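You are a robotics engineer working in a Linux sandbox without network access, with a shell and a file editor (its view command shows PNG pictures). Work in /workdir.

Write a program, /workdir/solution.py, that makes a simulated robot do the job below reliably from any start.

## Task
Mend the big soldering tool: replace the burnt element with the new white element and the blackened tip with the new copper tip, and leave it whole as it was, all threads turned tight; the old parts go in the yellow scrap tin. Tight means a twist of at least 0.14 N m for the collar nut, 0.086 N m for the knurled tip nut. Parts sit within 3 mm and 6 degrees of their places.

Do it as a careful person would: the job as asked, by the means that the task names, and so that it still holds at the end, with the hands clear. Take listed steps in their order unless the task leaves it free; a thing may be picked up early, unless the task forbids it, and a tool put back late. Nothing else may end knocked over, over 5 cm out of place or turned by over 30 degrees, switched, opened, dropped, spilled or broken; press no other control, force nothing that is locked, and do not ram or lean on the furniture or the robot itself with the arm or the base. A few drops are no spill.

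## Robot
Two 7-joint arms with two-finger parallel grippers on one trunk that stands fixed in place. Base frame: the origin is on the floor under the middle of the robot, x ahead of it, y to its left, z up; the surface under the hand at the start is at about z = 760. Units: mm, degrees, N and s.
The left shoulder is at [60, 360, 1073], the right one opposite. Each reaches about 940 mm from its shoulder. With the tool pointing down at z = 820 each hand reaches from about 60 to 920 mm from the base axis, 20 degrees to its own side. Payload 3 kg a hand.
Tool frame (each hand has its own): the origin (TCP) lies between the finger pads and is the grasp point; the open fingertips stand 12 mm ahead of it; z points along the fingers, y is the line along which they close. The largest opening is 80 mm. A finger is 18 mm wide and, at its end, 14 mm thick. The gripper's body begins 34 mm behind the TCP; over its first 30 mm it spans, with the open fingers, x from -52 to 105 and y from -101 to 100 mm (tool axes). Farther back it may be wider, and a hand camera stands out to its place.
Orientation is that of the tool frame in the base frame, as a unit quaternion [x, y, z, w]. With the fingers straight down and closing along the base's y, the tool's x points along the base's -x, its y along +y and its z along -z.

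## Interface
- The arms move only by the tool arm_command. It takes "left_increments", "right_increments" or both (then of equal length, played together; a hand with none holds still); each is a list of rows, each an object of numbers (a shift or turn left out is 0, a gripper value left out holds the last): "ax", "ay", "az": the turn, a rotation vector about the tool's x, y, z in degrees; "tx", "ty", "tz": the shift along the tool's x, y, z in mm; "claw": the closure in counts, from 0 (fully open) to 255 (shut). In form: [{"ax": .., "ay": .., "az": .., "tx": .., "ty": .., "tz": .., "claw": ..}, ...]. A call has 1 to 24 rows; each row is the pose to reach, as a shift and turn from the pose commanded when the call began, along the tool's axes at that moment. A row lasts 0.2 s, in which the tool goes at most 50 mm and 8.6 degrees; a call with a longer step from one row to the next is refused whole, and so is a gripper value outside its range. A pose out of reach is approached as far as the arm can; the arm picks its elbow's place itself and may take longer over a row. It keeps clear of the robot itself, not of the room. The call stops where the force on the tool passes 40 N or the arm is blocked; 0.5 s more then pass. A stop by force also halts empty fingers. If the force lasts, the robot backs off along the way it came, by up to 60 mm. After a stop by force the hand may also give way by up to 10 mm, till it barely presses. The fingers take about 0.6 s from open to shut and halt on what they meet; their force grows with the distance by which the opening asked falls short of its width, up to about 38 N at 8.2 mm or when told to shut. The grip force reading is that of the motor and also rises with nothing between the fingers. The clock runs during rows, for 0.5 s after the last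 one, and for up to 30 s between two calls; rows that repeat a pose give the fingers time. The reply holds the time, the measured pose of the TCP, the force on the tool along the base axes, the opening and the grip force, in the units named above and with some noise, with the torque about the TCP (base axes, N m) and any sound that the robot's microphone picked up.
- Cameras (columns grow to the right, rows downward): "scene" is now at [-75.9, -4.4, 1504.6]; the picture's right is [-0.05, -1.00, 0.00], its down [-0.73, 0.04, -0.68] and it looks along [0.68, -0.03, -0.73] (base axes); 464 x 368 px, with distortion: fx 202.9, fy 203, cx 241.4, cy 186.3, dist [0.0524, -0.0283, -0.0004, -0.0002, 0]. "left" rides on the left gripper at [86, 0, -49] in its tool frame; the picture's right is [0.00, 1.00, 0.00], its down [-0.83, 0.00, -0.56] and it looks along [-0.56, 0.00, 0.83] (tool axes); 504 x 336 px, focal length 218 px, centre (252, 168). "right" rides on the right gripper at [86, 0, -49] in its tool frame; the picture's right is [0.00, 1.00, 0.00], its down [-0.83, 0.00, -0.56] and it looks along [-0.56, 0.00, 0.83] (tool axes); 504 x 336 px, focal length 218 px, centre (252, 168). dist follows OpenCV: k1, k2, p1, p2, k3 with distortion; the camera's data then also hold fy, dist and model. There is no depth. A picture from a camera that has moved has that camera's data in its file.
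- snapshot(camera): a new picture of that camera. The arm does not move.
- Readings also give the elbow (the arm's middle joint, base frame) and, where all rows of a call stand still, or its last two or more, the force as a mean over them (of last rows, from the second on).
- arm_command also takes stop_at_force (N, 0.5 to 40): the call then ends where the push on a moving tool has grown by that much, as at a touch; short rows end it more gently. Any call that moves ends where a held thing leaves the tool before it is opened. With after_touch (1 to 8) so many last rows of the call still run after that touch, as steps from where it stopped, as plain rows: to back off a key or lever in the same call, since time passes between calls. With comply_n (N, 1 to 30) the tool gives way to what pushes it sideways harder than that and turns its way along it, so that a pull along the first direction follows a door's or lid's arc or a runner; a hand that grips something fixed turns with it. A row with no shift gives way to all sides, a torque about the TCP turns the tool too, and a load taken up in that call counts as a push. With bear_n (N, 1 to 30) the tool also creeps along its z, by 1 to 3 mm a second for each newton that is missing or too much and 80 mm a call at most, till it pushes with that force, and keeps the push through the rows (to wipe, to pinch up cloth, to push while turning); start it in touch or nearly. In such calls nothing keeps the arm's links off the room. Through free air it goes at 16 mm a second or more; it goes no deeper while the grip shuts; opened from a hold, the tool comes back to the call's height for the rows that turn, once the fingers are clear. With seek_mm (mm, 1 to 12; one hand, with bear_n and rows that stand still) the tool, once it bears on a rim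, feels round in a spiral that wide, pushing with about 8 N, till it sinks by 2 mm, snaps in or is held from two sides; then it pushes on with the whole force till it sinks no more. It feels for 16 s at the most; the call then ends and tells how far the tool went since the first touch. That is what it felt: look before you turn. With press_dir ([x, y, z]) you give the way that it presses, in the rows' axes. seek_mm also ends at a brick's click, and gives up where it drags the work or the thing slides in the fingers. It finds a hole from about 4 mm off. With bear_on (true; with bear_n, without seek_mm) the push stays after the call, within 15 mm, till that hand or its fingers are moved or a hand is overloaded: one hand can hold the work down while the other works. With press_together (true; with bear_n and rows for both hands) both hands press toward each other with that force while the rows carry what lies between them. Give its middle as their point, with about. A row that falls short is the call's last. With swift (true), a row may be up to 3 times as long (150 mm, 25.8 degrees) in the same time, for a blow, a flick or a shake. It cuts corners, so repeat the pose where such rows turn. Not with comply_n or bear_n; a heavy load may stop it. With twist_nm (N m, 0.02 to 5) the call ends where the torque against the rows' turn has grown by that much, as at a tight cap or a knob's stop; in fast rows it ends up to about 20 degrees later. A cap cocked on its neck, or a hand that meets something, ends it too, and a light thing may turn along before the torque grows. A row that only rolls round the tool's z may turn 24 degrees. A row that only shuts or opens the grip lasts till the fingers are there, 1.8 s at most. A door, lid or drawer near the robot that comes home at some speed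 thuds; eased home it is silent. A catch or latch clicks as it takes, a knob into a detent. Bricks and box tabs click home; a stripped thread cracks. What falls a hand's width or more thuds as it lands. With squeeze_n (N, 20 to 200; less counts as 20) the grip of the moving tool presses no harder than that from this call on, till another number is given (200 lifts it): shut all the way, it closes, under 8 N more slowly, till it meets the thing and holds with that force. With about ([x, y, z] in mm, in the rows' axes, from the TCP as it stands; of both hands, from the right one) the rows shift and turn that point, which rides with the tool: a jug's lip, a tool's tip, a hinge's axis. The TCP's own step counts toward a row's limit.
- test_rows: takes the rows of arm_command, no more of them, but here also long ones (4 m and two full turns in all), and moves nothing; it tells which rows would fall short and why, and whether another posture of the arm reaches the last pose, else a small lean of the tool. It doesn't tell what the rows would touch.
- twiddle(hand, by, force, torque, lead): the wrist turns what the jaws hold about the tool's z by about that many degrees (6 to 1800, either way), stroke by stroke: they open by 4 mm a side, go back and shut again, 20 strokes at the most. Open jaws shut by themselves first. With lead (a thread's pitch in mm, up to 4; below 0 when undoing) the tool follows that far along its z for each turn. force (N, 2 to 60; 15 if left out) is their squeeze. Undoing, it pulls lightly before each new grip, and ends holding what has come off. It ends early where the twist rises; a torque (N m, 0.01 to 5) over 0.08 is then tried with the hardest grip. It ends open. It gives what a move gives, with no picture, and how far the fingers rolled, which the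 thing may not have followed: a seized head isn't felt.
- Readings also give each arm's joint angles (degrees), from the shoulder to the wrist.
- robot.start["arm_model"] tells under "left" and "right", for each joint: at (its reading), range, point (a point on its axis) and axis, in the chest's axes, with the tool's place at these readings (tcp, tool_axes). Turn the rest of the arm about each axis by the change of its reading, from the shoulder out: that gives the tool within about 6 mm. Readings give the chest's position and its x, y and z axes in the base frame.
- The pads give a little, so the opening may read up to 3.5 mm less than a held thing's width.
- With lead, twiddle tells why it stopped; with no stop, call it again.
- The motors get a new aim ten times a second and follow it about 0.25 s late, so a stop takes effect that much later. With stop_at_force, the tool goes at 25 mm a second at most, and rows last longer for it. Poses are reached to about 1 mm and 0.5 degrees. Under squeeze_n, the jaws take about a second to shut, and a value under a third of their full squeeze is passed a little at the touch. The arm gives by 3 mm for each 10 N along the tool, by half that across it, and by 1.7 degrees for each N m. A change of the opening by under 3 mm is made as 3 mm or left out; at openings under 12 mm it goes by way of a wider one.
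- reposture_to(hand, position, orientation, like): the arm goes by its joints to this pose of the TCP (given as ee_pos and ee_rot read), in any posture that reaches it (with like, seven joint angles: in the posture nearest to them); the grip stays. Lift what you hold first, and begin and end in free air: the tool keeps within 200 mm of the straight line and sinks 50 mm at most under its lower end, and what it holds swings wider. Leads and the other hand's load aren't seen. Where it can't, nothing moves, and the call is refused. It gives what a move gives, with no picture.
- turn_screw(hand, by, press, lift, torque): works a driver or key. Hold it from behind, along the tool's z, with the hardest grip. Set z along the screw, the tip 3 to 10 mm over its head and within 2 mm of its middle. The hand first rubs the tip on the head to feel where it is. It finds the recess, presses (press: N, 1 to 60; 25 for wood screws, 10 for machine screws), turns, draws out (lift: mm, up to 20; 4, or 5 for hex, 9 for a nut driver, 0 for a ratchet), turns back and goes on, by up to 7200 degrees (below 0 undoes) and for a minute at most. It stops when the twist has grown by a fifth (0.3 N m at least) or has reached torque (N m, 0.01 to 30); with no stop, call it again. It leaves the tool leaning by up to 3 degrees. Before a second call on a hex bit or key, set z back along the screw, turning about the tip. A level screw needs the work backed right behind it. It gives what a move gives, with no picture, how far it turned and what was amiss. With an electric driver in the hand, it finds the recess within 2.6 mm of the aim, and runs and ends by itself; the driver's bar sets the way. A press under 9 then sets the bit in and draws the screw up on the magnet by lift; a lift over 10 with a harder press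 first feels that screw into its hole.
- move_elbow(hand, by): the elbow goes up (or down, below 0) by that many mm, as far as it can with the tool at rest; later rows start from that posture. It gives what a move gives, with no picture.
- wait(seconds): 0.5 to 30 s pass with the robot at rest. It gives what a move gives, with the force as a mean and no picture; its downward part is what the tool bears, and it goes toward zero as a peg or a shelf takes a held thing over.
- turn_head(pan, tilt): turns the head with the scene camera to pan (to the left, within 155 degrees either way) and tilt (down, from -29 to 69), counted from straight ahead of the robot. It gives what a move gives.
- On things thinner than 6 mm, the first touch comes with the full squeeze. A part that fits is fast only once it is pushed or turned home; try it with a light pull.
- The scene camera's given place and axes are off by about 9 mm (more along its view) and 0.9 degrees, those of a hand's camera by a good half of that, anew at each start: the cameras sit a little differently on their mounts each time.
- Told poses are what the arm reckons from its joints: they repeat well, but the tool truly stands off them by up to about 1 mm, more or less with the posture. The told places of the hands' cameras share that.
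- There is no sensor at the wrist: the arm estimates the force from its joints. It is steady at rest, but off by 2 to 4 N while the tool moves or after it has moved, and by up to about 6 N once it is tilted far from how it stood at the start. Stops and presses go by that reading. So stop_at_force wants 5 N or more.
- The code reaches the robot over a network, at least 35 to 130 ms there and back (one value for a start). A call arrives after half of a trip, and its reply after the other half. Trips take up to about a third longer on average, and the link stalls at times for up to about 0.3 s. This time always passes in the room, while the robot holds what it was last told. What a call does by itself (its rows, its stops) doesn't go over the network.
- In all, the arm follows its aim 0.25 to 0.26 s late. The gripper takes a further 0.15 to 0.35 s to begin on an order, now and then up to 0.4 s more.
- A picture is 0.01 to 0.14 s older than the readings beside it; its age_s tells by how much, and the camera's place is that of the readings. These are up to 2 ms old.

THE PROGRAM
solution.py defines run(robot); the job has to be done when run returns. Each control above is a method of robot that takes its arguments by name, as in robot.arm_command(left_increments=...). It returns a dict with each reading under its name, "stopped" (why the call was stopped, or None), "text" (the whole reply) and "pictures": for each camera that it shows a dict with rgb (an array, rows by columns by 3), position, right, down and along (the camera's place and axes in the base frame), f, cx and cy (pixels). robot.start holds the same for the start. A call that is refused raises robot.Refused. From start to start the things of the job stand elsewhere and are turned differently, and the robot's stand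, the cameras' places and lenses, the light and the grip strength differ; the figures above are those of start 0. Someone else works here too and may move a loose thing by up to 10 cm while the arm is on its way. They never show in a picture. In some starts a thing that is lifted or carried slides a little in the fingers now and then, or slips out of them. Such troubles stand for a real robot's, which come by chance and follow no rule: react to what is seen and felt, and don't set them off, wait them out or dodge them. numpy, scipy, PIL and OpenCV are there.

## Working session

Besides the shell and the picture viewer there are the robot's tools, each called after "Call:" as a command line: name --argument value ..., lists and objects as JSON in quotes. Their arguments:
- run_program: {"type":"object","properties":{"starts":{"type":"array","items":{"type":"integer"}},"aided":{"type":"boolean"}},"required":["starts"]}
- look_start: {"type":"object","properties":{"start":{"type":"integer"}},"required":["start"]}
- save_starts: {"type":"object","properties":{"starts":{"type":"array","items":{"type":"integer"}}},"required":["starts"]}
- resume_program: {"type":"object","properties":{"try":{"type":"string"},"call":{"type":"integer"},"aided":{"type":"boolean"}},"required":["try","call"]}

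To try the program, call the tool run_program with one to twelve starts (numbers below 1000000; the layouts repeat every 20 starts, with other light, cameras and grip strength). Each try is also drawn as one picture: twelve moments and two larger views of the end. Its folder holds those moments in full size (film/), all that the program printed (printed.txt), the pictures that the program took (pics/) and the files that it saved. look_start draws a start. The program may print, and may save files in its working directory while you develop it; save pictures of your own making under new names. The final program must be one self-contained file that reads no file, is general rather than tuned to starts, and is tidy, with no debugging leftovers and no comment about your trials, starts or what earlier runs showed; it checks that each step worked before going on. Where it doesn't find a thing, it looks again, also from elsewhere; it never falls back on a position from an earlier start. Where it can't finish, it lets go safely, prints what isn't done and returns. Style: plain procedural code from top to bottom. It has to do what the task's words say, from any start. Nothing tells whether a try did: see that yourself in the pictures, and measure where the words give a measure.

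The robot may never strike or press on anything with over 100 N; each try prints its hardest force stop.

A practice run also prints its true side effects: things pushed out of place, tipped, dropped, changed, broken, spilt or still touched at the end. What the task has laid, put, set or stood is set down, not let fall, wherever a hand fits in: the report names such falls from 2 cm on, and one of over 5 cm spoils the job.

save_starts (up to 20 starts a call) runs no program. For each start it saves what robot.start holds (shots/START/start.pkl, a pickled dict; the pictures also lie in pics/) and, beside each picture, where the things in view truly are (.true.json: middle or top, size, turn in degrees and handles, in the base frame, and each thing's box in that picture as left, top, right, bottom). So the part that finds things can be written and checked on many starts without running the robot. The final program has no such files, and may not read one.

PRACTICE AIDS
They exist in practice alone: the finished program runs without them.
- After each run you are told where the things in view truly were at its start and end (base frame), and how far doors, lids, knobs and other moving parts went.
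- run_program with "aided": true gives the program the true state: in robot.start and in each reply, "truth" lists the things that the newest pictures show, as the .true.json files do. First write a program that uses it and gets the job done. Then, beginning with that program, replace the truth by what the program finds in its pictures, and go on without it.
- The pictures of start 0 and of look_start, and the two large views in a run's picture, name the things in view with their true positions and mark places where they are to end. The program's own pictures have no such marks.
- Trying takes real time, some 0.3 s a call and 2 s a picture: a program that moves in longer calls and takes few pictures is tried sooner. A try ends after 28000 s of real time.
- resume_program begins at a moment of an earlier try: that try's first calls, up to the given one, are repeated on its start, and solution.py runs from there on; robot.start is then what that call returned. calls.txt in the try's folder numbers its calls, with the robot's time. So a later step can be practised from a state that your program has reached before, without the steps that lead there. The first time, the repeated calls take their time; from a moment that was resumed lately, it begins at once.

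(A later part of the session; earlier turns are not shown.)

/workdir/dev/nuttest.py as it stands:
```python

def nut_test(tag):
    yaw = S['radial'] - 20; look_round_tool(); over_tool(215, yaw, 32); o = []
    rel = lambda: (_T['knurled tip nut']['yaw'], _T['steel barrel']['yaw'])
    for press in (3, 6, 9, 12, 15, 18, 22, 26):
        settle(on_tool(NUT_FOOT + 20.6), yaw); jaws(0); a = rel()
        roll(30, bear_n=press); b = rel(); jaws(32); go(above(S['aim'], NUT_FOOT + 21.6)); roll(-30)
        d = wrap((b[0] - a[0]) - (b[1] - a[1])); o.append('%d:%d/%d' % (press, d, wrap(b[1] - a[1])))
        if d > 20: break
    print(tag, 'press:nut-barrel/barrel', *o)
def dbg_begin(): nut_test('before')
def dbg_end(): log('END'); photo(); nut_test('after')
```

```bash
cd /workdir && ls && wc -l src/* dev/nuttest.py
```

```text
dev
old
pics
runs
shots
solution.py
src
start0
  178 src/a_motion.py
  190 src/b_vision.py
   87 src/c_find.py
  262 src/d_bench.py
  233 src/e_parts.py
  219 src/f_job.py
   48 src/z_debug.py
   12 dev/nuttest.py
 1229 total
```

```bash
cd /workdir && cat src/a_motion.py src/b_vision.py
```

```text
"""Mend the soldering tool: new element, new tip, old parts into the scrap tin."""
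import math
import re

import cv2
import numpy as np
from scipy import ndimage, optimize
from scipy.spatial.transform import Rotation

BEARING_GIVE = 0.47  # mm that the commanded pose leads the hand for each N that it bears with
TABLE_GUESS = 760.0
RIGHT_SHOULDER = np.array([60.0, -360.0, 1073.0])
UP = np.array([0.0, 0.0, 1.0])

S = {}  # the robot, its last readings and what is known of the bench


class GiveUp(Exception):
    """The job cannot be carried on."""


class Dropped(Exception):
    """The part has left the fingers."""


# ---------------------------------------------------------------- moving

def heading(yaw):
    return np.array([math.cos(math.radians(yaw)), math.sin(math.radians(yaw)), 0.0])


def bearing(vector):
    return math.degrees(math.atan2(vector[1], vector[0]))


def wrap(angle, period=360.0):
    return (angle + period / 2) % period - period / 2


def level(point, z):
    return np.array([point[0], point[1], z], float)


def attitude(yaw, tilt=0.0):
    """Tool axes with the fingers down, swung by tilt towards the heading yaw."""
    return Rotation.from_euler("ZY", [yaw, -tilt], degrees=True).as_matrix() @ np.diag([-1.0, 1.0, -1.0])


def listen(reply):
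    """The push fit of the element snaps as it takes and pops as it comes loose."""
    for sounds in re.findall(r"heard.*", reply["text"]):
        for sound in re.findall(r"snap|pop", sounds):
            S["popped"] = sound == "pop"


def note(reply):
    listen(reply)
    S["pos"] = np.array(reply["right_ee_pos"], float)
    S["rot"] = Rotation.from_quat(reply["right_ee_rot"]).as_matrix()
    S["force"] = np.array(reply["right_ft_force"], float)
    S["width"] = reply["right_gripper_width"]
    S["reply"] = reply
    return reply


def adopt_measured():
    """Count the following moves from where the hand really is."""
    S["aim"], S["aim_rot"] = S["pos"].copy(), S["rot"].copy()
    S["yaw"] += wrap(bearing(S["rot"][:, 1]) - 90 - S["yaw"])
    S["tilt"] = math.degrees(math.atan2(S["rot"][:, 2] @ heading(S["yaw"]), -S["rot"][2, 2]))


def closure(opening):
    return int(round(255 * (1 - opening / 80)))


def rows_for(poses):
    rows = []
    for point, yaw, tilt in poses:
        shift = S["aim_rot"].T @ (point - S["aim"])
        turn = Rotation.from_matrix(S["aim_rot"].T @ attitude(yaw, tilt)).as_rotvec(degrees=True)
        rows.append(dict(zip(("tx", "ty", "tz", "ax", "ay", "az"), map(float, [*shift, *turn]))))
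    return rows


def send(rows, end, **options):
    """Play rows and keep track of the commanded pose. Tells why they stopped, or None."""
    begin, begin_rot = S["aim"], S["aim_rot"]
    reply = note(S["robot"].arm_command(right_increments=rows, **options))
    S["aim"], S["aim_rot"], S["yaw"], S["tilt"] = end
    why = reply["stopped"]
    if why and "row's line" in why and np.linalg.norm(end[0] - begin) > 0.1:
        way = (end[0] - begin) / np.linalg.norm(end[0] - begin)
        S["aim"] = begin + way * ((S["pos"] - begin) @ way)
    elif why:
        adopt_measured()
    elif "bear_n" in options:
        along = S["aim_rot"][:, 2]
        S["aim"] = S["aim"] + along * ((S["pos"] - S["aim"] - S["force"] * BEARING_GIVE) @ along)
    dbg_move(rows, options)  #DBG
    if "out of reach" in reply["text"]:
        adopt_measured()
        why = "out of reach"
    if S["holding"] and (S["width"] < 3 or "left the tool" in (why or "")):
        raise Dropped
    return why


def follow(poses, opening=None, **options):
    for first in range(0, len(poses), 20):
        part = poses[first:first + 20]
        rows = rows_for(part)
        if opening is not None:
            rows[0]["claw"] = closure(opening)
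        point, yaw, tilt = part[-1]
        why = send(rows, (point, attitude(yaw, tilt), yaw, tilt), **options)
        if why:
            return why
    return None


def line(point, yaw=None, tilt=None, step=40.0):
    point = np.array(point, float)
    yaw = S["yaw"] if yaw is None else yaw
    tilt = S["tilt"] if tilt is None else tilt
    turn = math.hypot(yaw - S["yaw"], tilt - S["tilt"])
    count = max(1, math.ceil(max(np.linalg.norm(point - S["aim"]) / step, turn / 7.5)))
    return [(S["aim"] + (point - S["aim"]) * k, S["yaw"] + (yaw - S["yaw"]) * k, S["tilt"] + (tilt - S["tilt"]) * k)
            for k in np.arange(1, count + 1) / count]


def move(point, yaw=None, tilt=None, step=40.0, **options):
    return follow(line(point, yaw, tilt, step), **options)


def go(point, yaw=None, tilt=None, **options):
    """A move through free air, which nothing may stop."""
    yaw, tilt = S["yaw"] if yaw is None else yaw, S["tilt"] if tilt is None else tilt
    why = move(point, yaw, tilt, **options)
    if why and "left the tool" in why:
        why = move(point, yaw, tilt, **options)
    if why:
        raise GiveUp(f"a move was stopped: {why}")


def settle(point, yaw, tilt=0.0):
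    """Go to a pose and work off the lag that the joints' friction leaves."""
    go(point, yaw, tilt)
    for _ in range(3):
        if np.linalg.norm(S["pos"] - point) < 0.45:
            break
        adopt_measured()
        go(point, yaw, tilt)


def roll(angle, **options):
    """Turn about the fingers' own axis; above 0 is anticlockwise from above."""
    count = math.ceil(abs(angle) / 20)
    rows = [{"az": -angle * (k + 1) / count} for k in range(count)]
    end_rot = S["aim_rot"] @ Rotation.from_euler("z", -angle, degrees=True).as_matrix()
    return send(rows, (S["aim"], end_rot, S["yaw"] + angle, S["tilt"]), **options)


def jaws(opening):
    """Open to that width, or shut with 0. Gives the width reached."""
    if opening:
        S["holding"] = None
    note(S["robot"].arm_command(right_increments=[{"claw": closure(opening)}]))
    dbg_move([opening], {})  #DBG
    return S["width"]


def begin(robot):
    S.clear()
    S.update(robot=robot, yaw=0.0, holding=None, popped=False, places={}, scrap=0, doubts=[],
             mount=np.zeros(6), table=TABLE_GUESS)
    note(robot.start)
    adopt_measured()


# ---------------------------------------------------------------- seeing

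# Outlines as (radius, height): from the foot, over the top, to the rim of the bore.
TIN_SIZE = (120.0, 75.0, 22.0)
SHAPES = {
    "tip nut": [(10.2, 0), (10.2, 13.5), (9.8, 14), (9.8, 17), (6.1, 17)],
    "sleeve": [(6.8, 0), (6.8, 1.2), (5.6, 1.2), (5.6, 18), (4.3, 18)],
    "tip": [(4, 0), (4, 16), (6.8, 16), (6.8, 18), (4.1, 18), (4.1, 38), (0.5, 58)],
    "barrel": [(20, 0), (20, 31), (12.3, 32), (12.3, 34), (6.8, 34), (6.8, 62), (5, 62)],
    "head": [(20, 0), (20, 31), (12.3, 32), (12.3, 34), (6.8, 34), (6.8, 52), (10.2, 52), (10.2, 65.5), (9.8, 69),
             (5.6, 69), (5.6, 82), (4.1, 82), (4.1, 84), (0.5, 104)],
    "spacer": [(14, 0), (14, 16), (4.5, 16)],
    "element": [(7, 0), (7, 20), (4.2, 20), (4.2, 66)],
    "tool": [(20, 0), (20, 31), (12.3, 32), (12.3, 59), (6.8, 59), (6.8, 77), (10.2, 77), (10.2, 90.5), (9.8, 94),
             (5.6, 94), (5.6, 107), (4.1, 107), (4.1, 109), (0.5, 129)],
}
HANGING_COLLAR = [(20, -25), (20, 6), (12.3, 7)]
COLLAR_ON_TOOL = [(20, 0), (20, 31), (12.3, 32)]
NUT_ON_TOOL = [(10.2, 0), (10.2, 13.5), (9.8, 14), (9.8, 17), (5.8, 17)]


def placed(view, mount):
    """The camera's place and axes, corrected for how it sits on its mount."""
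    told = Rotation.from_matrix([view["right"], view["down"], view["along"]]).as_matrix()
    return np.array(view["position"]) + mount[:3] @ told, Rotation.from_rotvec(mount[3:], degrees=True).as_matrix() @ told


def prepared(picture, mount):
    view = dict(picture)
    view["eye"], view["axes"] = placed(view, mount)
    shade = cv2.GaussianBlur(np.log(view["rgb"].astype(np.float32) + 40), (0, 0), 0.7)
    view["slope"] = [np.gradient(shade, axis=axis) for axis in (1, 0)]
    return view


def project(view, points):
    local = (points - view["eye"]) @ view["axes"].T
    flat = local[..., :2] / np.maximum(local[..., 2:], 1.0)
    if "dist" in view:
        square = np.minimum((flat ** 2).sum(-1, keepdims=True), 3.0)
        flat = flat * (1 + view["dist"][0] * square + view["dist"][1] * square ** 2)
    return (flat * view["f"] + [view["cx"] - 0.5, view["cy"] - 0.5]).astype(np.float32)


def sample(image, pixels, outside=0.0):
    return cv2.remap(image, pixels, None, cv2.INTER_LINEAR, borderValue=(outside,) * 4)


def outline(shape, foot, axis, eye):
    """Points and tangents of the edges that a turned part shows to an eye."""
    shape = np.array(shape, float)
    rise = (eye - foot) @ axis
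    front = eye - foot - rise * axis
    reach = np.linalg.norm(front)
    frame = np.array([front / reach, np.cross(axis, front / reach), axis])
    points, tangents = [], []
    for radius, height in shape[shape[:, 0] > 2]:
        angle = np.linspace(0, 2 * np.pi, int(16 + 2 * radius), endpoint=False)
        points.append(np.c_[radius * np.cos(angle), radius * np.sin(angle), np.full(len(angle), height)])
        tangents.append(np.c_[-np.sin(angle), np.cos(angle), 0 * angle])
    for (r0, h0), (r1, h1) in zip(shape, shape[1:]):
        if h1 - h0 > 3:
            slant = (r1 - r0) / (h1 - h0)
            cosine = np.clip((r0 + slant * (rise - h0)) / reach, -1, 1)
            for sine in np.array([1, -1]) * math.sqrt(1 - cosine ** 2):
                way = np.array([slant * cosine, slant * sine, 1.0])
                steps = np.arange(0.7, h1 - h0, 1.4)[:, None]
                points.append([r0 * cosine, r0 * sine, h0] + steps * way)
                tangents.append(way + 0 * steps)
    points, tangents = np.vstack(points), np.vstack(tangents)
    sight = [reach, 0, rise] - points
    ray = points[:, None] + np.arange(0.7, 110, 0.7)[:, None] * (sight / np.linalg.norm(sight, axis=1)[:, None])[:, None]
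    girth = np.interp(ray[..., 2], shape[:, 1] + 1e-6 * np.arange(len(shape)), shape[:, 0], left=0, right=0)
    seen = ~(np.hypot(ray[..., 0], ray[..., 1]) < girth - 0.25).any(1)
    return foot + points[seen] @ frame, tangents[seen] @ frame


def edge_match(view, edges, shifts):
    """For each shift of the edges, how well the picture shows them: 0 not at all, 1 throughout."""
    points, tangents = edges
    along = project(view, points + tangents) - project(view, points)
    along /= np.linalg.norm(along, axis=1)[:, None] + 1e-9
    pixels = project(view, points + shifts[:, None])
    dx, dy = (sample(slope, pixels) for slope in view["slope"])
    across = np.linalg.norm(dx * along[:, 1:] - dy * along[:, :1], axis=2)
    lengthwise = np.linalg.norm(dx * along[:, :1] + dy * along[:, 1:], axis=2)
    return ((across - lengthwise) / (across + lengthwise + 0.1)).mean(1)


def grid(reach, step):
    steps = np.arange(-round(reach / step), round(reach / step) + 1) * step
    return np.array([(x, y, 0.0) for x in steps for y in steps])


def locate(views, shape, foot, reach=6.0, height_slack=1.0, axis=UP, avoid=()):
    """The foot of a part within reach of a guess, and how well it matches."""
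    cells = grid(reach - 15, 30.0) if reach > 20 else np.zeros((1, 3))
    shifts = grid(16.5, 1.5) if reach > 20 else grid(reach, 0.8)
    found = []
    for cell in foot + cells:
        match = np.mean([edge_match(view, outline(shape, cell, axis, view["eye"]), shifts) for view in views], 0)
        for place in avoid:
            match[np.linalg.norm((cell + shifts - place)[:, :2], axis=1) < 12] = -1
        found.append((match.max(), cell + shifts[match.argmax()]))
    results = []
    for _, start in sorted(found, key=lambda entry: -entry[0])[:3]:
        edges = [outline(shape, start, axis, view["eye"]) for view in views]
        shift = np.zeros(3)
        for step in (1.0, 0.7, 0.5, 0.3, 0.2, 0.1):
            trials = shift + step * (np.indices((5, 5, 5)).reshape(3, -1).T - 2)
            match = np.mean([edge_match(view, edge, trials) for view, edge in zip(views, edges)], 0)
            best = (match - 0.004 * (trials[:, 2] / height_slack) ** 2).argmax()
            shift = trials[best]
        results.append((start + shift, float(match[best])))
    return max(results, key=lambda result: result[1])


def height_of(views, shape, foot, reach=6.0):
    """The height of the foot of a part that stands on a known axis, and how well it matches."""
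    shifts = np.arange(-reach, reach, 0.1)[:, None] * UP
    match = np.mean([edge_match(view, outline(shape, foot, UP, view["eye"]), shifts) for view in views], 0)
    return foot[2] + shifts[match.argmax(), 2], float(match.max())


def feature_tracks(views):
    """Rows of (track, view, column, row) for the spots that several pictures share."""
    spots = []
    for view in views:
        grey = cv2.cvtColor(view["rgb"], cv2.COLOR_RGB2GRAY)
        above_fingers = np.zeros_like(grey)
        above_fingers[:int(0.7 * len(grey))] = 255
        finder = cv2.SIFT_create(1200, contrastThreshold=0.02, enable_precise_upscale=True)
        keys, looks = finder.detectAndCompute(grey, above_fingers)
        pixels = np.array([key.pt for key in keys])
        spots.append((pixels, np.sqrt(looks / looks.sum(1, keepdims=True)), *sight_lines(view, pixels, np.zeros(6))))
    tracks, owner = [], {}
    for i, j in zip(*np.triu_indices(len(views), 1)):
        (_, looks_i, eye_i, rays_i), (_, looks_j, eye_j, rays_j) = spots[i], spots[j]
        normal = np.cross(eye_j - eye_i, rays_i)
        off_plane = np.abs(normal @ rays_j.T) / (np.linalg.norm(normal, axis=1)[:, None] + 1e-9)
        likeness = looks_i @ looks_j.T * (off_plane < 0.08)
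        partner = likeness.argmax(1)
        second, first = np.sqrt(np.maximum(2 - 2 * np.partition(likeness, -2, axis=1)[:, -2:], 0)).T
        mutual = likeness.argmax(0)[partner] == np.arange(len(partner))
        for a in np.flatnonzero(mutual & (first < 0.75 * second) & (first < 0.4)):
            track = owner.get((i, a)) or owner.get((j, partner[a]))
            if track is None:
                track = {}
                tracks.append(track)
            track.setdefault(i, a)
            track.setdefault(j, partner[a])
            owner[i, a] = owner[j, partner[a]] = track
    return np.array([(n, i, *spots[i][0][a]) for n, track in enumerate(tracks) for i, a in track.items()])


def sight_lines(view, pixels, mount):
    eye, axes = placed(view, mount)
    rays = np.c_[(pixels + 0.5 - [view["cx"], view["cy"]]) / view["f"], np.ones(len(pixels))] @ axes
    return eye, rays / np.linalg.norm(rays, axis=1)[:, None]


def triangulate(views, tracks, mount):
    """Each row's point in the room, its distance from the eye and its error in pixels."""
    number = tracks[:, 0].astype(int)
    eyes, rays = np.zeros((2, len(tracks), 3))
    for i, view in enumerate(views):
        rows = tracks[:, 1] == i
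        eyes[rows], rays[rows] = sight_lines(view, tracks[rows, 2:], mount)
    across = np.eye(3) - rays[:, :, None] * rays[:, None, :]
    matrix, target = np.zeros((number.max() + 1, 3, 3)) + 1e-9 * np.eye(3), np.zeros((number.max() + 1, 3, 1))
    np.add.at(matrix, number, across)
    np.add.at(target, number, across @ eyes[:, :, None])
    points = np.linalg.solve(matrix, target)[number, :, 0]
    distance = np.linalg.norm(points - eyes, axis=1)
    return points, distance, ((points - eyes) / distance[:, None] - rays) * views[0]["f"]


def calibrate(views):
    """The hand camera's offset on its mount (mm, degrees) and the points that it was found from."""
    tracks, mount = feature_tracks(views), np.zeros(6)
    usual = np.array([5, 5, 8, 0.5, 0.5, 0.5])
    for gate in (8.0, 2.5, 1.2):
        _, distance, error = triangulate(views, tracks, mount)
        wrong = (np.linalg.norm(error, axis=1) > gate) | (distance < 110) | (distance > 900)
        good = tracks[~np.isin(tracks[:, 0], tracks[wrong, 0])]
        mount = optimize.least_squares(lambda m: np.r_[triangulate(views, good, m)[2].ravel(), 0.3 * m / usual],
                                       mount, loss="soft_l1", f_scale=gate / 5, x_scale=usual).x
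    return mount, np.unique(triangulate(views, good, mount)[0], axis=0)
```

```bash
cd /workdir && cat src/c_find.py src/d_bench.py
```

```text
def yellowness(view):
    red, green, blue = np.moveaxis(np.log(view["rgb"].astype(np.float32) + 12), 2, 0)
    yellow = np.minimum(red, green) - blue
    return yellow - np.median(yellow)


def spot_tool(view, table):
    """Where on the bench a dark column with a brass nut stands on light ground, and how clearly."""
    feet = grid(600, 6.0) + [600, 0, table]
    feet = feet.reshape(201, 201, 3)
    side = np.cross(UP, feet - view["eye"])
    side /= np.linalg.norm(side, axis=2, keepdims=True)
    light = cv2.GaussianBlur(np.log(view["rgb"].astype(np.float32).mean(2) + 12), (0, 0), 0.7)
    yellow = cv2.GaussianBlur(yellowness(view), (0, 0), 0.7)

    def at(image, aside, height):
        return sample(image, project(view, feet + aside * side + height * UP), np.nan)

    brass = at(yellow, 0, 177) - np.maximum.reduce([at(yellow, -22, 177), at(yellow, 22, 177), at(yellow, 0, 120)])
    collar = (at(light, -34, 110) + at(light, 34, 110)) / 2 - np.maximum(at(light, -8, 110), at(light, 8, 110))
    stand = np.maximum(at(light, -75, 0), at(light, 75, 0)) - np.maximum(at(light, -22, 10), at(light, 22, 10))
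    clarity = np.nan_to_num(np.minimum.reduce([2 * brass, collar, stand]), nan=-1.0)
    return feet.reshape(-1, 3)[clarity.argmax()], float(clarity.max())


def spot_tin(views, around, reach=260.0):
    """The middle and heading of the yellow tin, and how well it matches."""
    step = 2.0
    side = 2 * round(reach / step) + 1
    places = (grid(reach, step) + around + 0.75 * TIN_SIZE[2] * UP).reshape(side, side, 3)
    votes = np.zeros((side, side), np.float32)
    for view in views:
        yellow = np.clip((yellowness(view) - 0.33) * 8, -1, 1)
        yellow[int(0.72 * len(yellow)):] = 0
        votes += sample(yellow, project(view, places)) / len(views)
    offsets = grid(86, step).reshape(87, 87, 3)
    best = (-1.0, None, None)
    for yaw in range(0, 180, 4):
        beyond = np.maximum(np.abs(offsets @ heading(yaw)) - TIN_SIZE[0] / 2,
                            np.abs(offsets @ heading(yaw + 90)) - TIN_SIZE[1] / 2)
        inside, margin = beyond < 0, (beyond > 0) & (beyond < 14)
        match = cv2.filter2D(votes, -1, inside / inside.sum() - 0.5 * margin / margin.sum(),
                             borderType=cv2.BORDER_CONSTANT) / 1.5
        if match.max() > best[0]:
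            best = (float(match.max()), places.reshape(-1, 3)[match.argmax()], yaw)
    return level(best[1], around[2]), best[2], best[0]


def tin_filling(view, tin, yaw):
    """How many square millimetres of the tin's floor are covered."""
    spots = grid(50, 2.0)
    spots = spots[np.abs(spots[:, 1]) <= 28]
    floor = tin + 8 * UP + spots[:, :1] * heading(yaw) + spots[:, 1:2] * heading(yaw + 90)
    yellow = sample(yellowness(view), project(view, floor[None]))
    return 4 * int(np.sum(yellow < 0.5 * np.percentile(yellow, 75)))


def spot_copper(views, around):
    """The place on the bench where most pictures show an upright copper-red rod."""
    feet = (grid(300, 2.0) + around).reshape(301, 301, 3)
    votes = []
    for view in views:
        red, green, _ = np.moveaxis(np.log(view["rgb"].astype(np.float32) + 30), 2, 0)
        redness = cv2.GaussianBlur(red - green, (0, 0), 0.8)
        votes.append(np.min([sample(redness, project(view, feet + height * UP)) for height in (24, 32, 40)], 0))
    return feet.reshape(-1, 3)[np.mean(votes, 0).argmax()]


def table_height(points):
    heights = np.sort(points[np.abs(points[:, 2] - TABLE_GUESS) < 80, 2])
    near = np.abs(heights[:, None] - heights) < 3
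    return float(np.median(heights[near[near.sum(1).argmax()]]))


def leaning_plane(points, table):
    """The leaflet: a point of it and its normal, which points up and towards the work."""
    points = points[points[:, 2] > table + 15]
    corners = points[np.random.default_rng(0).integers(len(points), size=(3, 1500))]
    normals = np.cross(corners[1] - corners[0], corners[2] - corners[0])
    normals /= np.linalg.norm(normals, axis=1)[:, None] + 1e-9
    near = np.abs(normals @ points.T - (normals * corners[0]).sum(1)[:, None]) < 3
    leaning = (np.abs(normals[:, 2]) > 0.2) & (np.abs(normals[:, 2]) < 0.9)
    sheet = points[near[(near.sum(1) * leaning).argmax()]]
    normal = np.linalg.svd(sheet - sheet.mean(0), full_matrices=False)[2][2]
    return sheet.mean(0), normal * np.sign(normal[2]), len(sheet)


# ---------------------------------------------------------------- the bench

# grip: TCP over the foot; width: of the part there; seat: its foot over the bench when built in;
# lead: how far it slides on or in; pull: the most that lifting it may take.
# The barrel carries shield and collar; the head is the barrel with tip, sleeve and tip nut screwed on.
PARTS = {
    "tip nut": dict(shape="tip nut", grip=20.6, width=20.0, seat=172.0, lead=48, pull=9),
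    "sleeve": dict(shape="sleeve", grip=16.0, width=11.0, seat=180.0, lead=40, pull=15),
    "old tip": dict(shape="tip", grip=36.0, width=8.0, seat=162.0, lead=16, pull=30),
    "barrel": dict(shape="barrel", grip=58.0, width=13.3, seat=116.0, lead=65, pull=12),
    "spacer": dict(shape="spacer", grip=23.5, width=27.4, seat=100.0, lead=56, pull=30),
    "old element": dict(shape="element", grip=55.0, width=8.0, seat=90.0, lead=10, pull=38),
    "new element": dict(shape="element", grip=55.0, width=8.0, seat=91.0, lead=10, pull=38),
    "new tip": dict(shape="tip", grip=37.0, width=8.0, seat=161.0, lead=16, pull=30),
    "head": dict(shape="head", grip=73.0, width=20.0, seat=116.0, lead=65, pull=12),
}
TRAVEL = 275.0  # TCP over the bench at which every carried part clears the tool
RACK_HEIGHT = 18.0
COLLAR_FOOT = 91.0
COLLAR_TRAVEL = 7.0  # from tight to free
COLLAR_TILT = -77.0  # a nearly level hand passes under the tip
SWING_BEGIN, SWING_MIDDLE, SWING_END = 62.0, 105.0, 152.0  # turns of that hand, clear of leaflet and joint ends
NUT_FOOT = 168.0
SURE_MATCH = 0.22
TIN_MATCH = 0.45
# Offsets tried in turn where a part catches: along the pads, across them.
NUDGES = [(1, 0), (-1, 0), (0, 1), (0, -1), (2.2, 0), (-2.2, 0), (1.2, 1.2), (-1.2, -1.2), (1.2, -1.2), (-1.2, 1.2),
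          (3.5, 0), (-3.5, 0)]
# Spots beside the stand for the parts that go back: towards the leaflet, away from the rack.
SPOTS = [(-60, 130), (-25, 110), (45, 140), (-85, 70), (-15, 165), (-65, 175), (30, 185), (-90, 100), (-90, 0),
         (-85, -70), (-50, -105), (-85, -130), (-45, -160)]


def above(point, height):
    return level(point, S["table"] + height)


def on_tool(height):
    return above(S["axis"], height)


def shape_of(name):
    return SHAPES[PARTS[name]["shape"]]


def standing_shape(name):
    """The outline of a standing part, less what the rack hides."""
    if name.startswith("new"):
        return [(radius, max(height, RACK_HEIGHT - 2)) for radius, height in shape_of(name)[1:]]
    return shape_of(name)


def beyond_tin(points):
    """How far points lie outside the tin, seen from above."""
    return np.maximum(np.abs((points - S["tin"]) @ heading(S["tin yaw"])) - TIN_SIZE[0] / 2,
                      np.abs((points - S["tin"]) @ heading(S["tin yaw"] + 90)) - TIN_SIZE[1] / 2)


def clearance(point, yaw, tilt=0.0, opening=30.0, apart_from=None):
    """The least gap between the hand at that pose and what stands on the bench."""
    body = [(x, y, z) for z in (-34, -64, -100) for x in (-32, 0, 32) for y in range(-100, 101, 10)]
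    body += [(x, y, z) for z in (-34, -64) for x in (-52, 50, 70, 90, 105) for y in (-30, 0, 30)]
    body += [(x, side * (opening / 2 + out), z) for x in (-9, 9) for side in (-1, 1)
             for out, z in ((0, 12), (14, 12), (18, -10), (35, -30))]
    body = point + np.array(body) @ attitude(yaw, tilt).T
    height = body[:, 2] - S["table"]
    posts = [(S["axis"], 22, 130), (S["axis"], 50, 35)]
    for name, foot in [(name, on_tool(PARTS[name]["seat"])) for name in S["built in"]] + list(S["places"].items()):
        radius, length = np.max(shape_of(name), axis=0)
        if name != apart_from:
            posts.append((foot, radius, foot[2] - S["table"] + length))
    gaps = [np.maximum(np.linalg.norm((body - foot)[:, :2], axis=1) - radius, height - top)
            for foot, radius, top in posts]
    gaps.append(S["leaflet"] + np.minimum(height * S["lean"], 55) - (body - S["axis"]) @ heading(S["ahead"]))
    if apart_from != "tin":
        gaps.append(np.maximum(beyond_tin(body), height - TIN_SIZE[2]))
    return float(np.min(gaps))


def wrist_can(yaw):
    return -90 <= yaw - S["radial"] <= 180


def free_yaw(name, foot):
    """The turn of the hand that leaves most room for gripping a part there, or None if there is no room."""
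    point, opening = foot + PARTS[name]["grip"] * UP, PARTS[name]["width"] + 16
    gaps = {yaw: min(clearance(point, yaw, 0, opening, name), 12)
            for yaw in S["usual yaw"] + np.arange(-180, 181, 15) if wrist_can(yaw)}
    yaw = max(gaps, key=lambda yaw: gaps[yaw] - 0.03 * abs(yaw - S["usual yaw"]))
    return yaw if gaps[yaw] > 2 else None


def rise():
    """Straight up to travel height, the fingers turning down on the way."""
    height = S["aim"][2] - S["table"]
    if abs(S["tilt"]) > 5 and height < 125:
        go(above(S["aim"], 130))
    if abs(S["tilt"]) > 1 or height < TRAVEL - 2:
        go(above(S["aim"], max(TRAVEL, height)), S["yaw"], 0)


def over_tool(height, yaw, opening=None):
    """Bring the hand over the tool, no lower than that height, and turn it there."""
    if np.linalg.norm((S["aim"] - S["axis"])[:2]) > 5:
        rise()
    go(on_tool(max(S["aim"][2] - S["table"], height)), opening=opening)
    go(S["aim"], yaw, 0)


# ---------------------------------------------------------------- finding the things

def photo(camera="right"):
    reply = S["robot"].snapshot(camera=camera)
    listen(reply)
    dbg_snap(reply, camera)  #DBG
    return prepared(reply["pictures"][camera], S["mount"] if camera == "right" else np.zeros(6))


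def look(point, yaw, tilt=0.0, **options):
    """A picture from that pose, taken at rest."""
    poses = line(point, yaw, tilt)
    why = follow(poses + poses[-1:] * 2, **options)
    if why:
        raise GiveUp(f"a move was stopped: {why}")
    return photo()


def look_round_tool():
    over_tool(242, S["radial"] + 160)
    return [look(on_tool(242), S["radial"] + turn) for turn in (160, 70, -20)]


def park_left_arm():
    way = np.array([400.0, 400.0, 1200.0]) - S["reply"]["left_ee_pos"]
    way = Rotation.from_quat(S["reply"]["left_ee_rot"]).inv().apply(way)
    count = min(24, math.ceil(np.linalg.norm(way) / 40))
    rows = [dict(zip(("tx", "ty", "tz"), map(float, way * (k + 1) / count))) for k in range(count)]
    note(S["robot"].arm_command(left_increments=rows))


def calibrate_over(middle):
    """Find how the hand camera sits, and the bench top. Gives the pictures and the points seen in them."""
    S["radial"] = radial = bearing(middle - RIGHT_SHOULDER)
    go(above(middle, 360), radial - 60, 0, opening=80)
    aside = 60 * heading(radial + 30)
    poses = [(0, 350, -60, 0), (1, 300, -60, 0), (-1, 300, -60, 0), (0, 295, -60, 20), (0, 295, -60, -20)]
    poses += [(0, 285, turn, 0) for turn in (-85, -30, 30, 90, 150)]
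    views = [look(above(middle + step * aside, height), radial + turn, tilt) for step, height, turn, tilt in poses]
    S["mount"], points = calibrate(views)
    points = points[np.linalg.norm((points - middle)[:, :2], axis=1) < 420]
    S["table"] = table_height(points)
    return [prepared(view, S["mount"]) for view in views], points


def find_tool():
    """Find the tool and the leaflet behind it. Gives the pictures of the bench."""
    for pan in (None, 0, -30, 30):
        if pan is not None:
            go(level(S["aim"], 1200))
            go(np.array([450.0, -450.0, 1200.0]), 0, 0)
            note(S["robot"].turn_head(pan=pan, tilt=45))
        middle, clarity = spot_tool(photo("scene"), S["table"])
        if clarity < 0.5:
            continue
        views, points = calibrate_over(middle)
        S["axis"], match = locate(views[-5:], SHAPES["tool"], above(middle, COLLAR_FOOT), 75)
        spot, normal, count = leaning_plane(points, S["table"])
        log("TOOL", "%.2f %.2f" % (clarity, match), count, len(points))  #DBG
        if match > SURE_MATCH and count > 20:
            break
    else:
        raise GiveUp("the soldering tool is not to be seen")
    S["radial"] = bearing(S["axis"] - RIGHT_SHOULDER)
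    close = look_round_tool()
    S["axis"] = locate(close, SHAPES["tool"], S["axis"], 3)[0]
    S["nut height"] = height_of(close, NUT_ON_TOOL, on_tool(NUT_FOOT))[0]
    S["ahead"] = bearing(-normal)
    S["leaflet"] = (spot - on_tool(0)) @ normal / (heading(S["ahead"]) @ normal)
    S["lean"] = normal[2] / np.linalg.norm(normal[:2])
    return views


def search(name, around):
    """Look over the bench from above for a standing part that is not where it was expected."""
    rise()
    others = [foot for other, foot in S["places"].items() if other != name] + [S["axis"]]
    for centre, reach in ((around, 75), (around, 150), (S["axis"], 270)):
        views = [look(above(centre, TRAVEL), S["radial"] + turn) for turn in (-60, 30, 120)]
        foot, match = locate(views, standing_shape(name), above(centre, 0), reach, avoid=others)
        log("SEARCH", name, foot, "%.2f" % match)  #DBG
        if match > SURE_MATCH:
            return foot
    raise GiveUp(f"the {name} is not to be found standing on the bench")


def find_tin():
    """Find the tin from above. Gives how much of its floor is covered."""
    rise()
    sweep = [S["radial"] + turn for turn in (-60, 30, 120)]
    for centre, yaws, reach in ((S["tin"], [S["usual yaw"]], 130), (S["tin"], sweep, 200), (S["axis"], sweep, 300)):
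        views = [look(above(centre, TRAVEL), yaw) for yaw in yaws]
        tin, tin_yaw, match = spot_tin(views, above(centre, 0), reach)
        log("TIN", tin, tin_yaw, "%.2f" % match, [tin_filling(view, tin, tin_yaw) for view in views])  #DBG
        if match > TIN_MATCH:
            S["tin"], S["tin yaw"] = tin, tin_yaw
            return tin_filling(views[0], tin, tin_yaw)
    raise GiveUp("the scrap tin is not to be seen")


def survey():
    """Find the tool, the new parts and the tin."""
    S["built in"] = {"tip nut", "sleeve", "old tip", "barrel", "spacer", "old element"}
    park_left_arm()
    views = find_tool()
    guess = spot_copper(views, on_tool(0))
    for name, reach in (("new tip", 8), ("new element", 60)):
        foot, match = locate(views, standing_shape(name), guess, reach, avoid=S["places"].values())
        log("NEW", name, foot, "%.2f" % match)  #DBG
        S["places"][name] = guess = foot if match > SURE_MATCH - 0.06 else search(name, guess)
    S["rack side"] = np.sign((guess - S["axis"]) @ heading(S["ahead"] + 90))
    S["usual yaw"] = S["ahead"] + 35 * S["rack side"]
    S["tin"], S["tin yaw"], match = spot_tin(views, on_tool(0))
    log("SURVEY", S["mount"], "table %.1f" % S["table"], "axis", S["axis"], "nut %.1f" % S["nut height"], "ahead %.1f leaflet %.1f" % (S["ahead"], S["leaflet"]), S["tin"], S["tin yaw"], "%.2f" % match)  #DBG
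    if match < TIN_MATCH:
        find_tin()


def crosswise_pose(name, foot, yaw):
    """The lowest pose over a part from which the hand can look across its gripping turn and swing back."""
    for height in (112, 145, 175, 205, 235):
        for turn in (90, -90, 70, -70):
            gaps = [clearance(above(foot, height), yaw + turn * share, 0, PARTS[name]["width"] + 16, name)
                    for share in np.linspace(0, 1, 7)]
            if height > shape_of(name)[-1][1] + 40 and wrist_can(yaw + turn) and min(gaps) > 10:
                return above(foot, height), yaw + turn
    return above(foot, TRAVEL), yaw + (90 if wrist_can(yaw + 90) else -90)


def find_again(name):
    """Measure from two sides where a part stands. The hand ends over it, open and turned for the grip."""
    shape, foot = standing_shape(name), S["places"][name]
    for _ in range(4):
        yaw = free_yaw(name, foot)
        if yaw is not None:
            point, across = crosswise_pose(name, foot, yaw)
            rise()
            go(above(foot, TRAVEL), across, 0, opening=PARTS[name]["width"] + 16)
            views = [look(point, across)]
            seen, match = locate(views, shape, foot, 8)
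            log("HIGH", name, seen - foot, "%.2f" % match, point[2], across, yaw)  #DBG
            if match > SURE_MATCH - 0.04:
                go(point, yaw, 0)
                views.append(look(level(seen, foot[2] + shape[-1][1] + 36), yaw))
                seen, match = locate(views, shape, level(seen, foot[2]), 4)
                log("CLOSE", name, seen, seen - foot, "%.2f" % match, dbg_true(name, seen))  #DBG
                if match > SURE_MATCH:
                    S["places"][name] = above(seen, 0) if abs(seen[2] - S["table"]) < 4 else seen
                    return S["places"][name], yaw
        foot = search(name, foot)
    raise GiveUp(f"the {name} is not to be found where the hand can take it")
```

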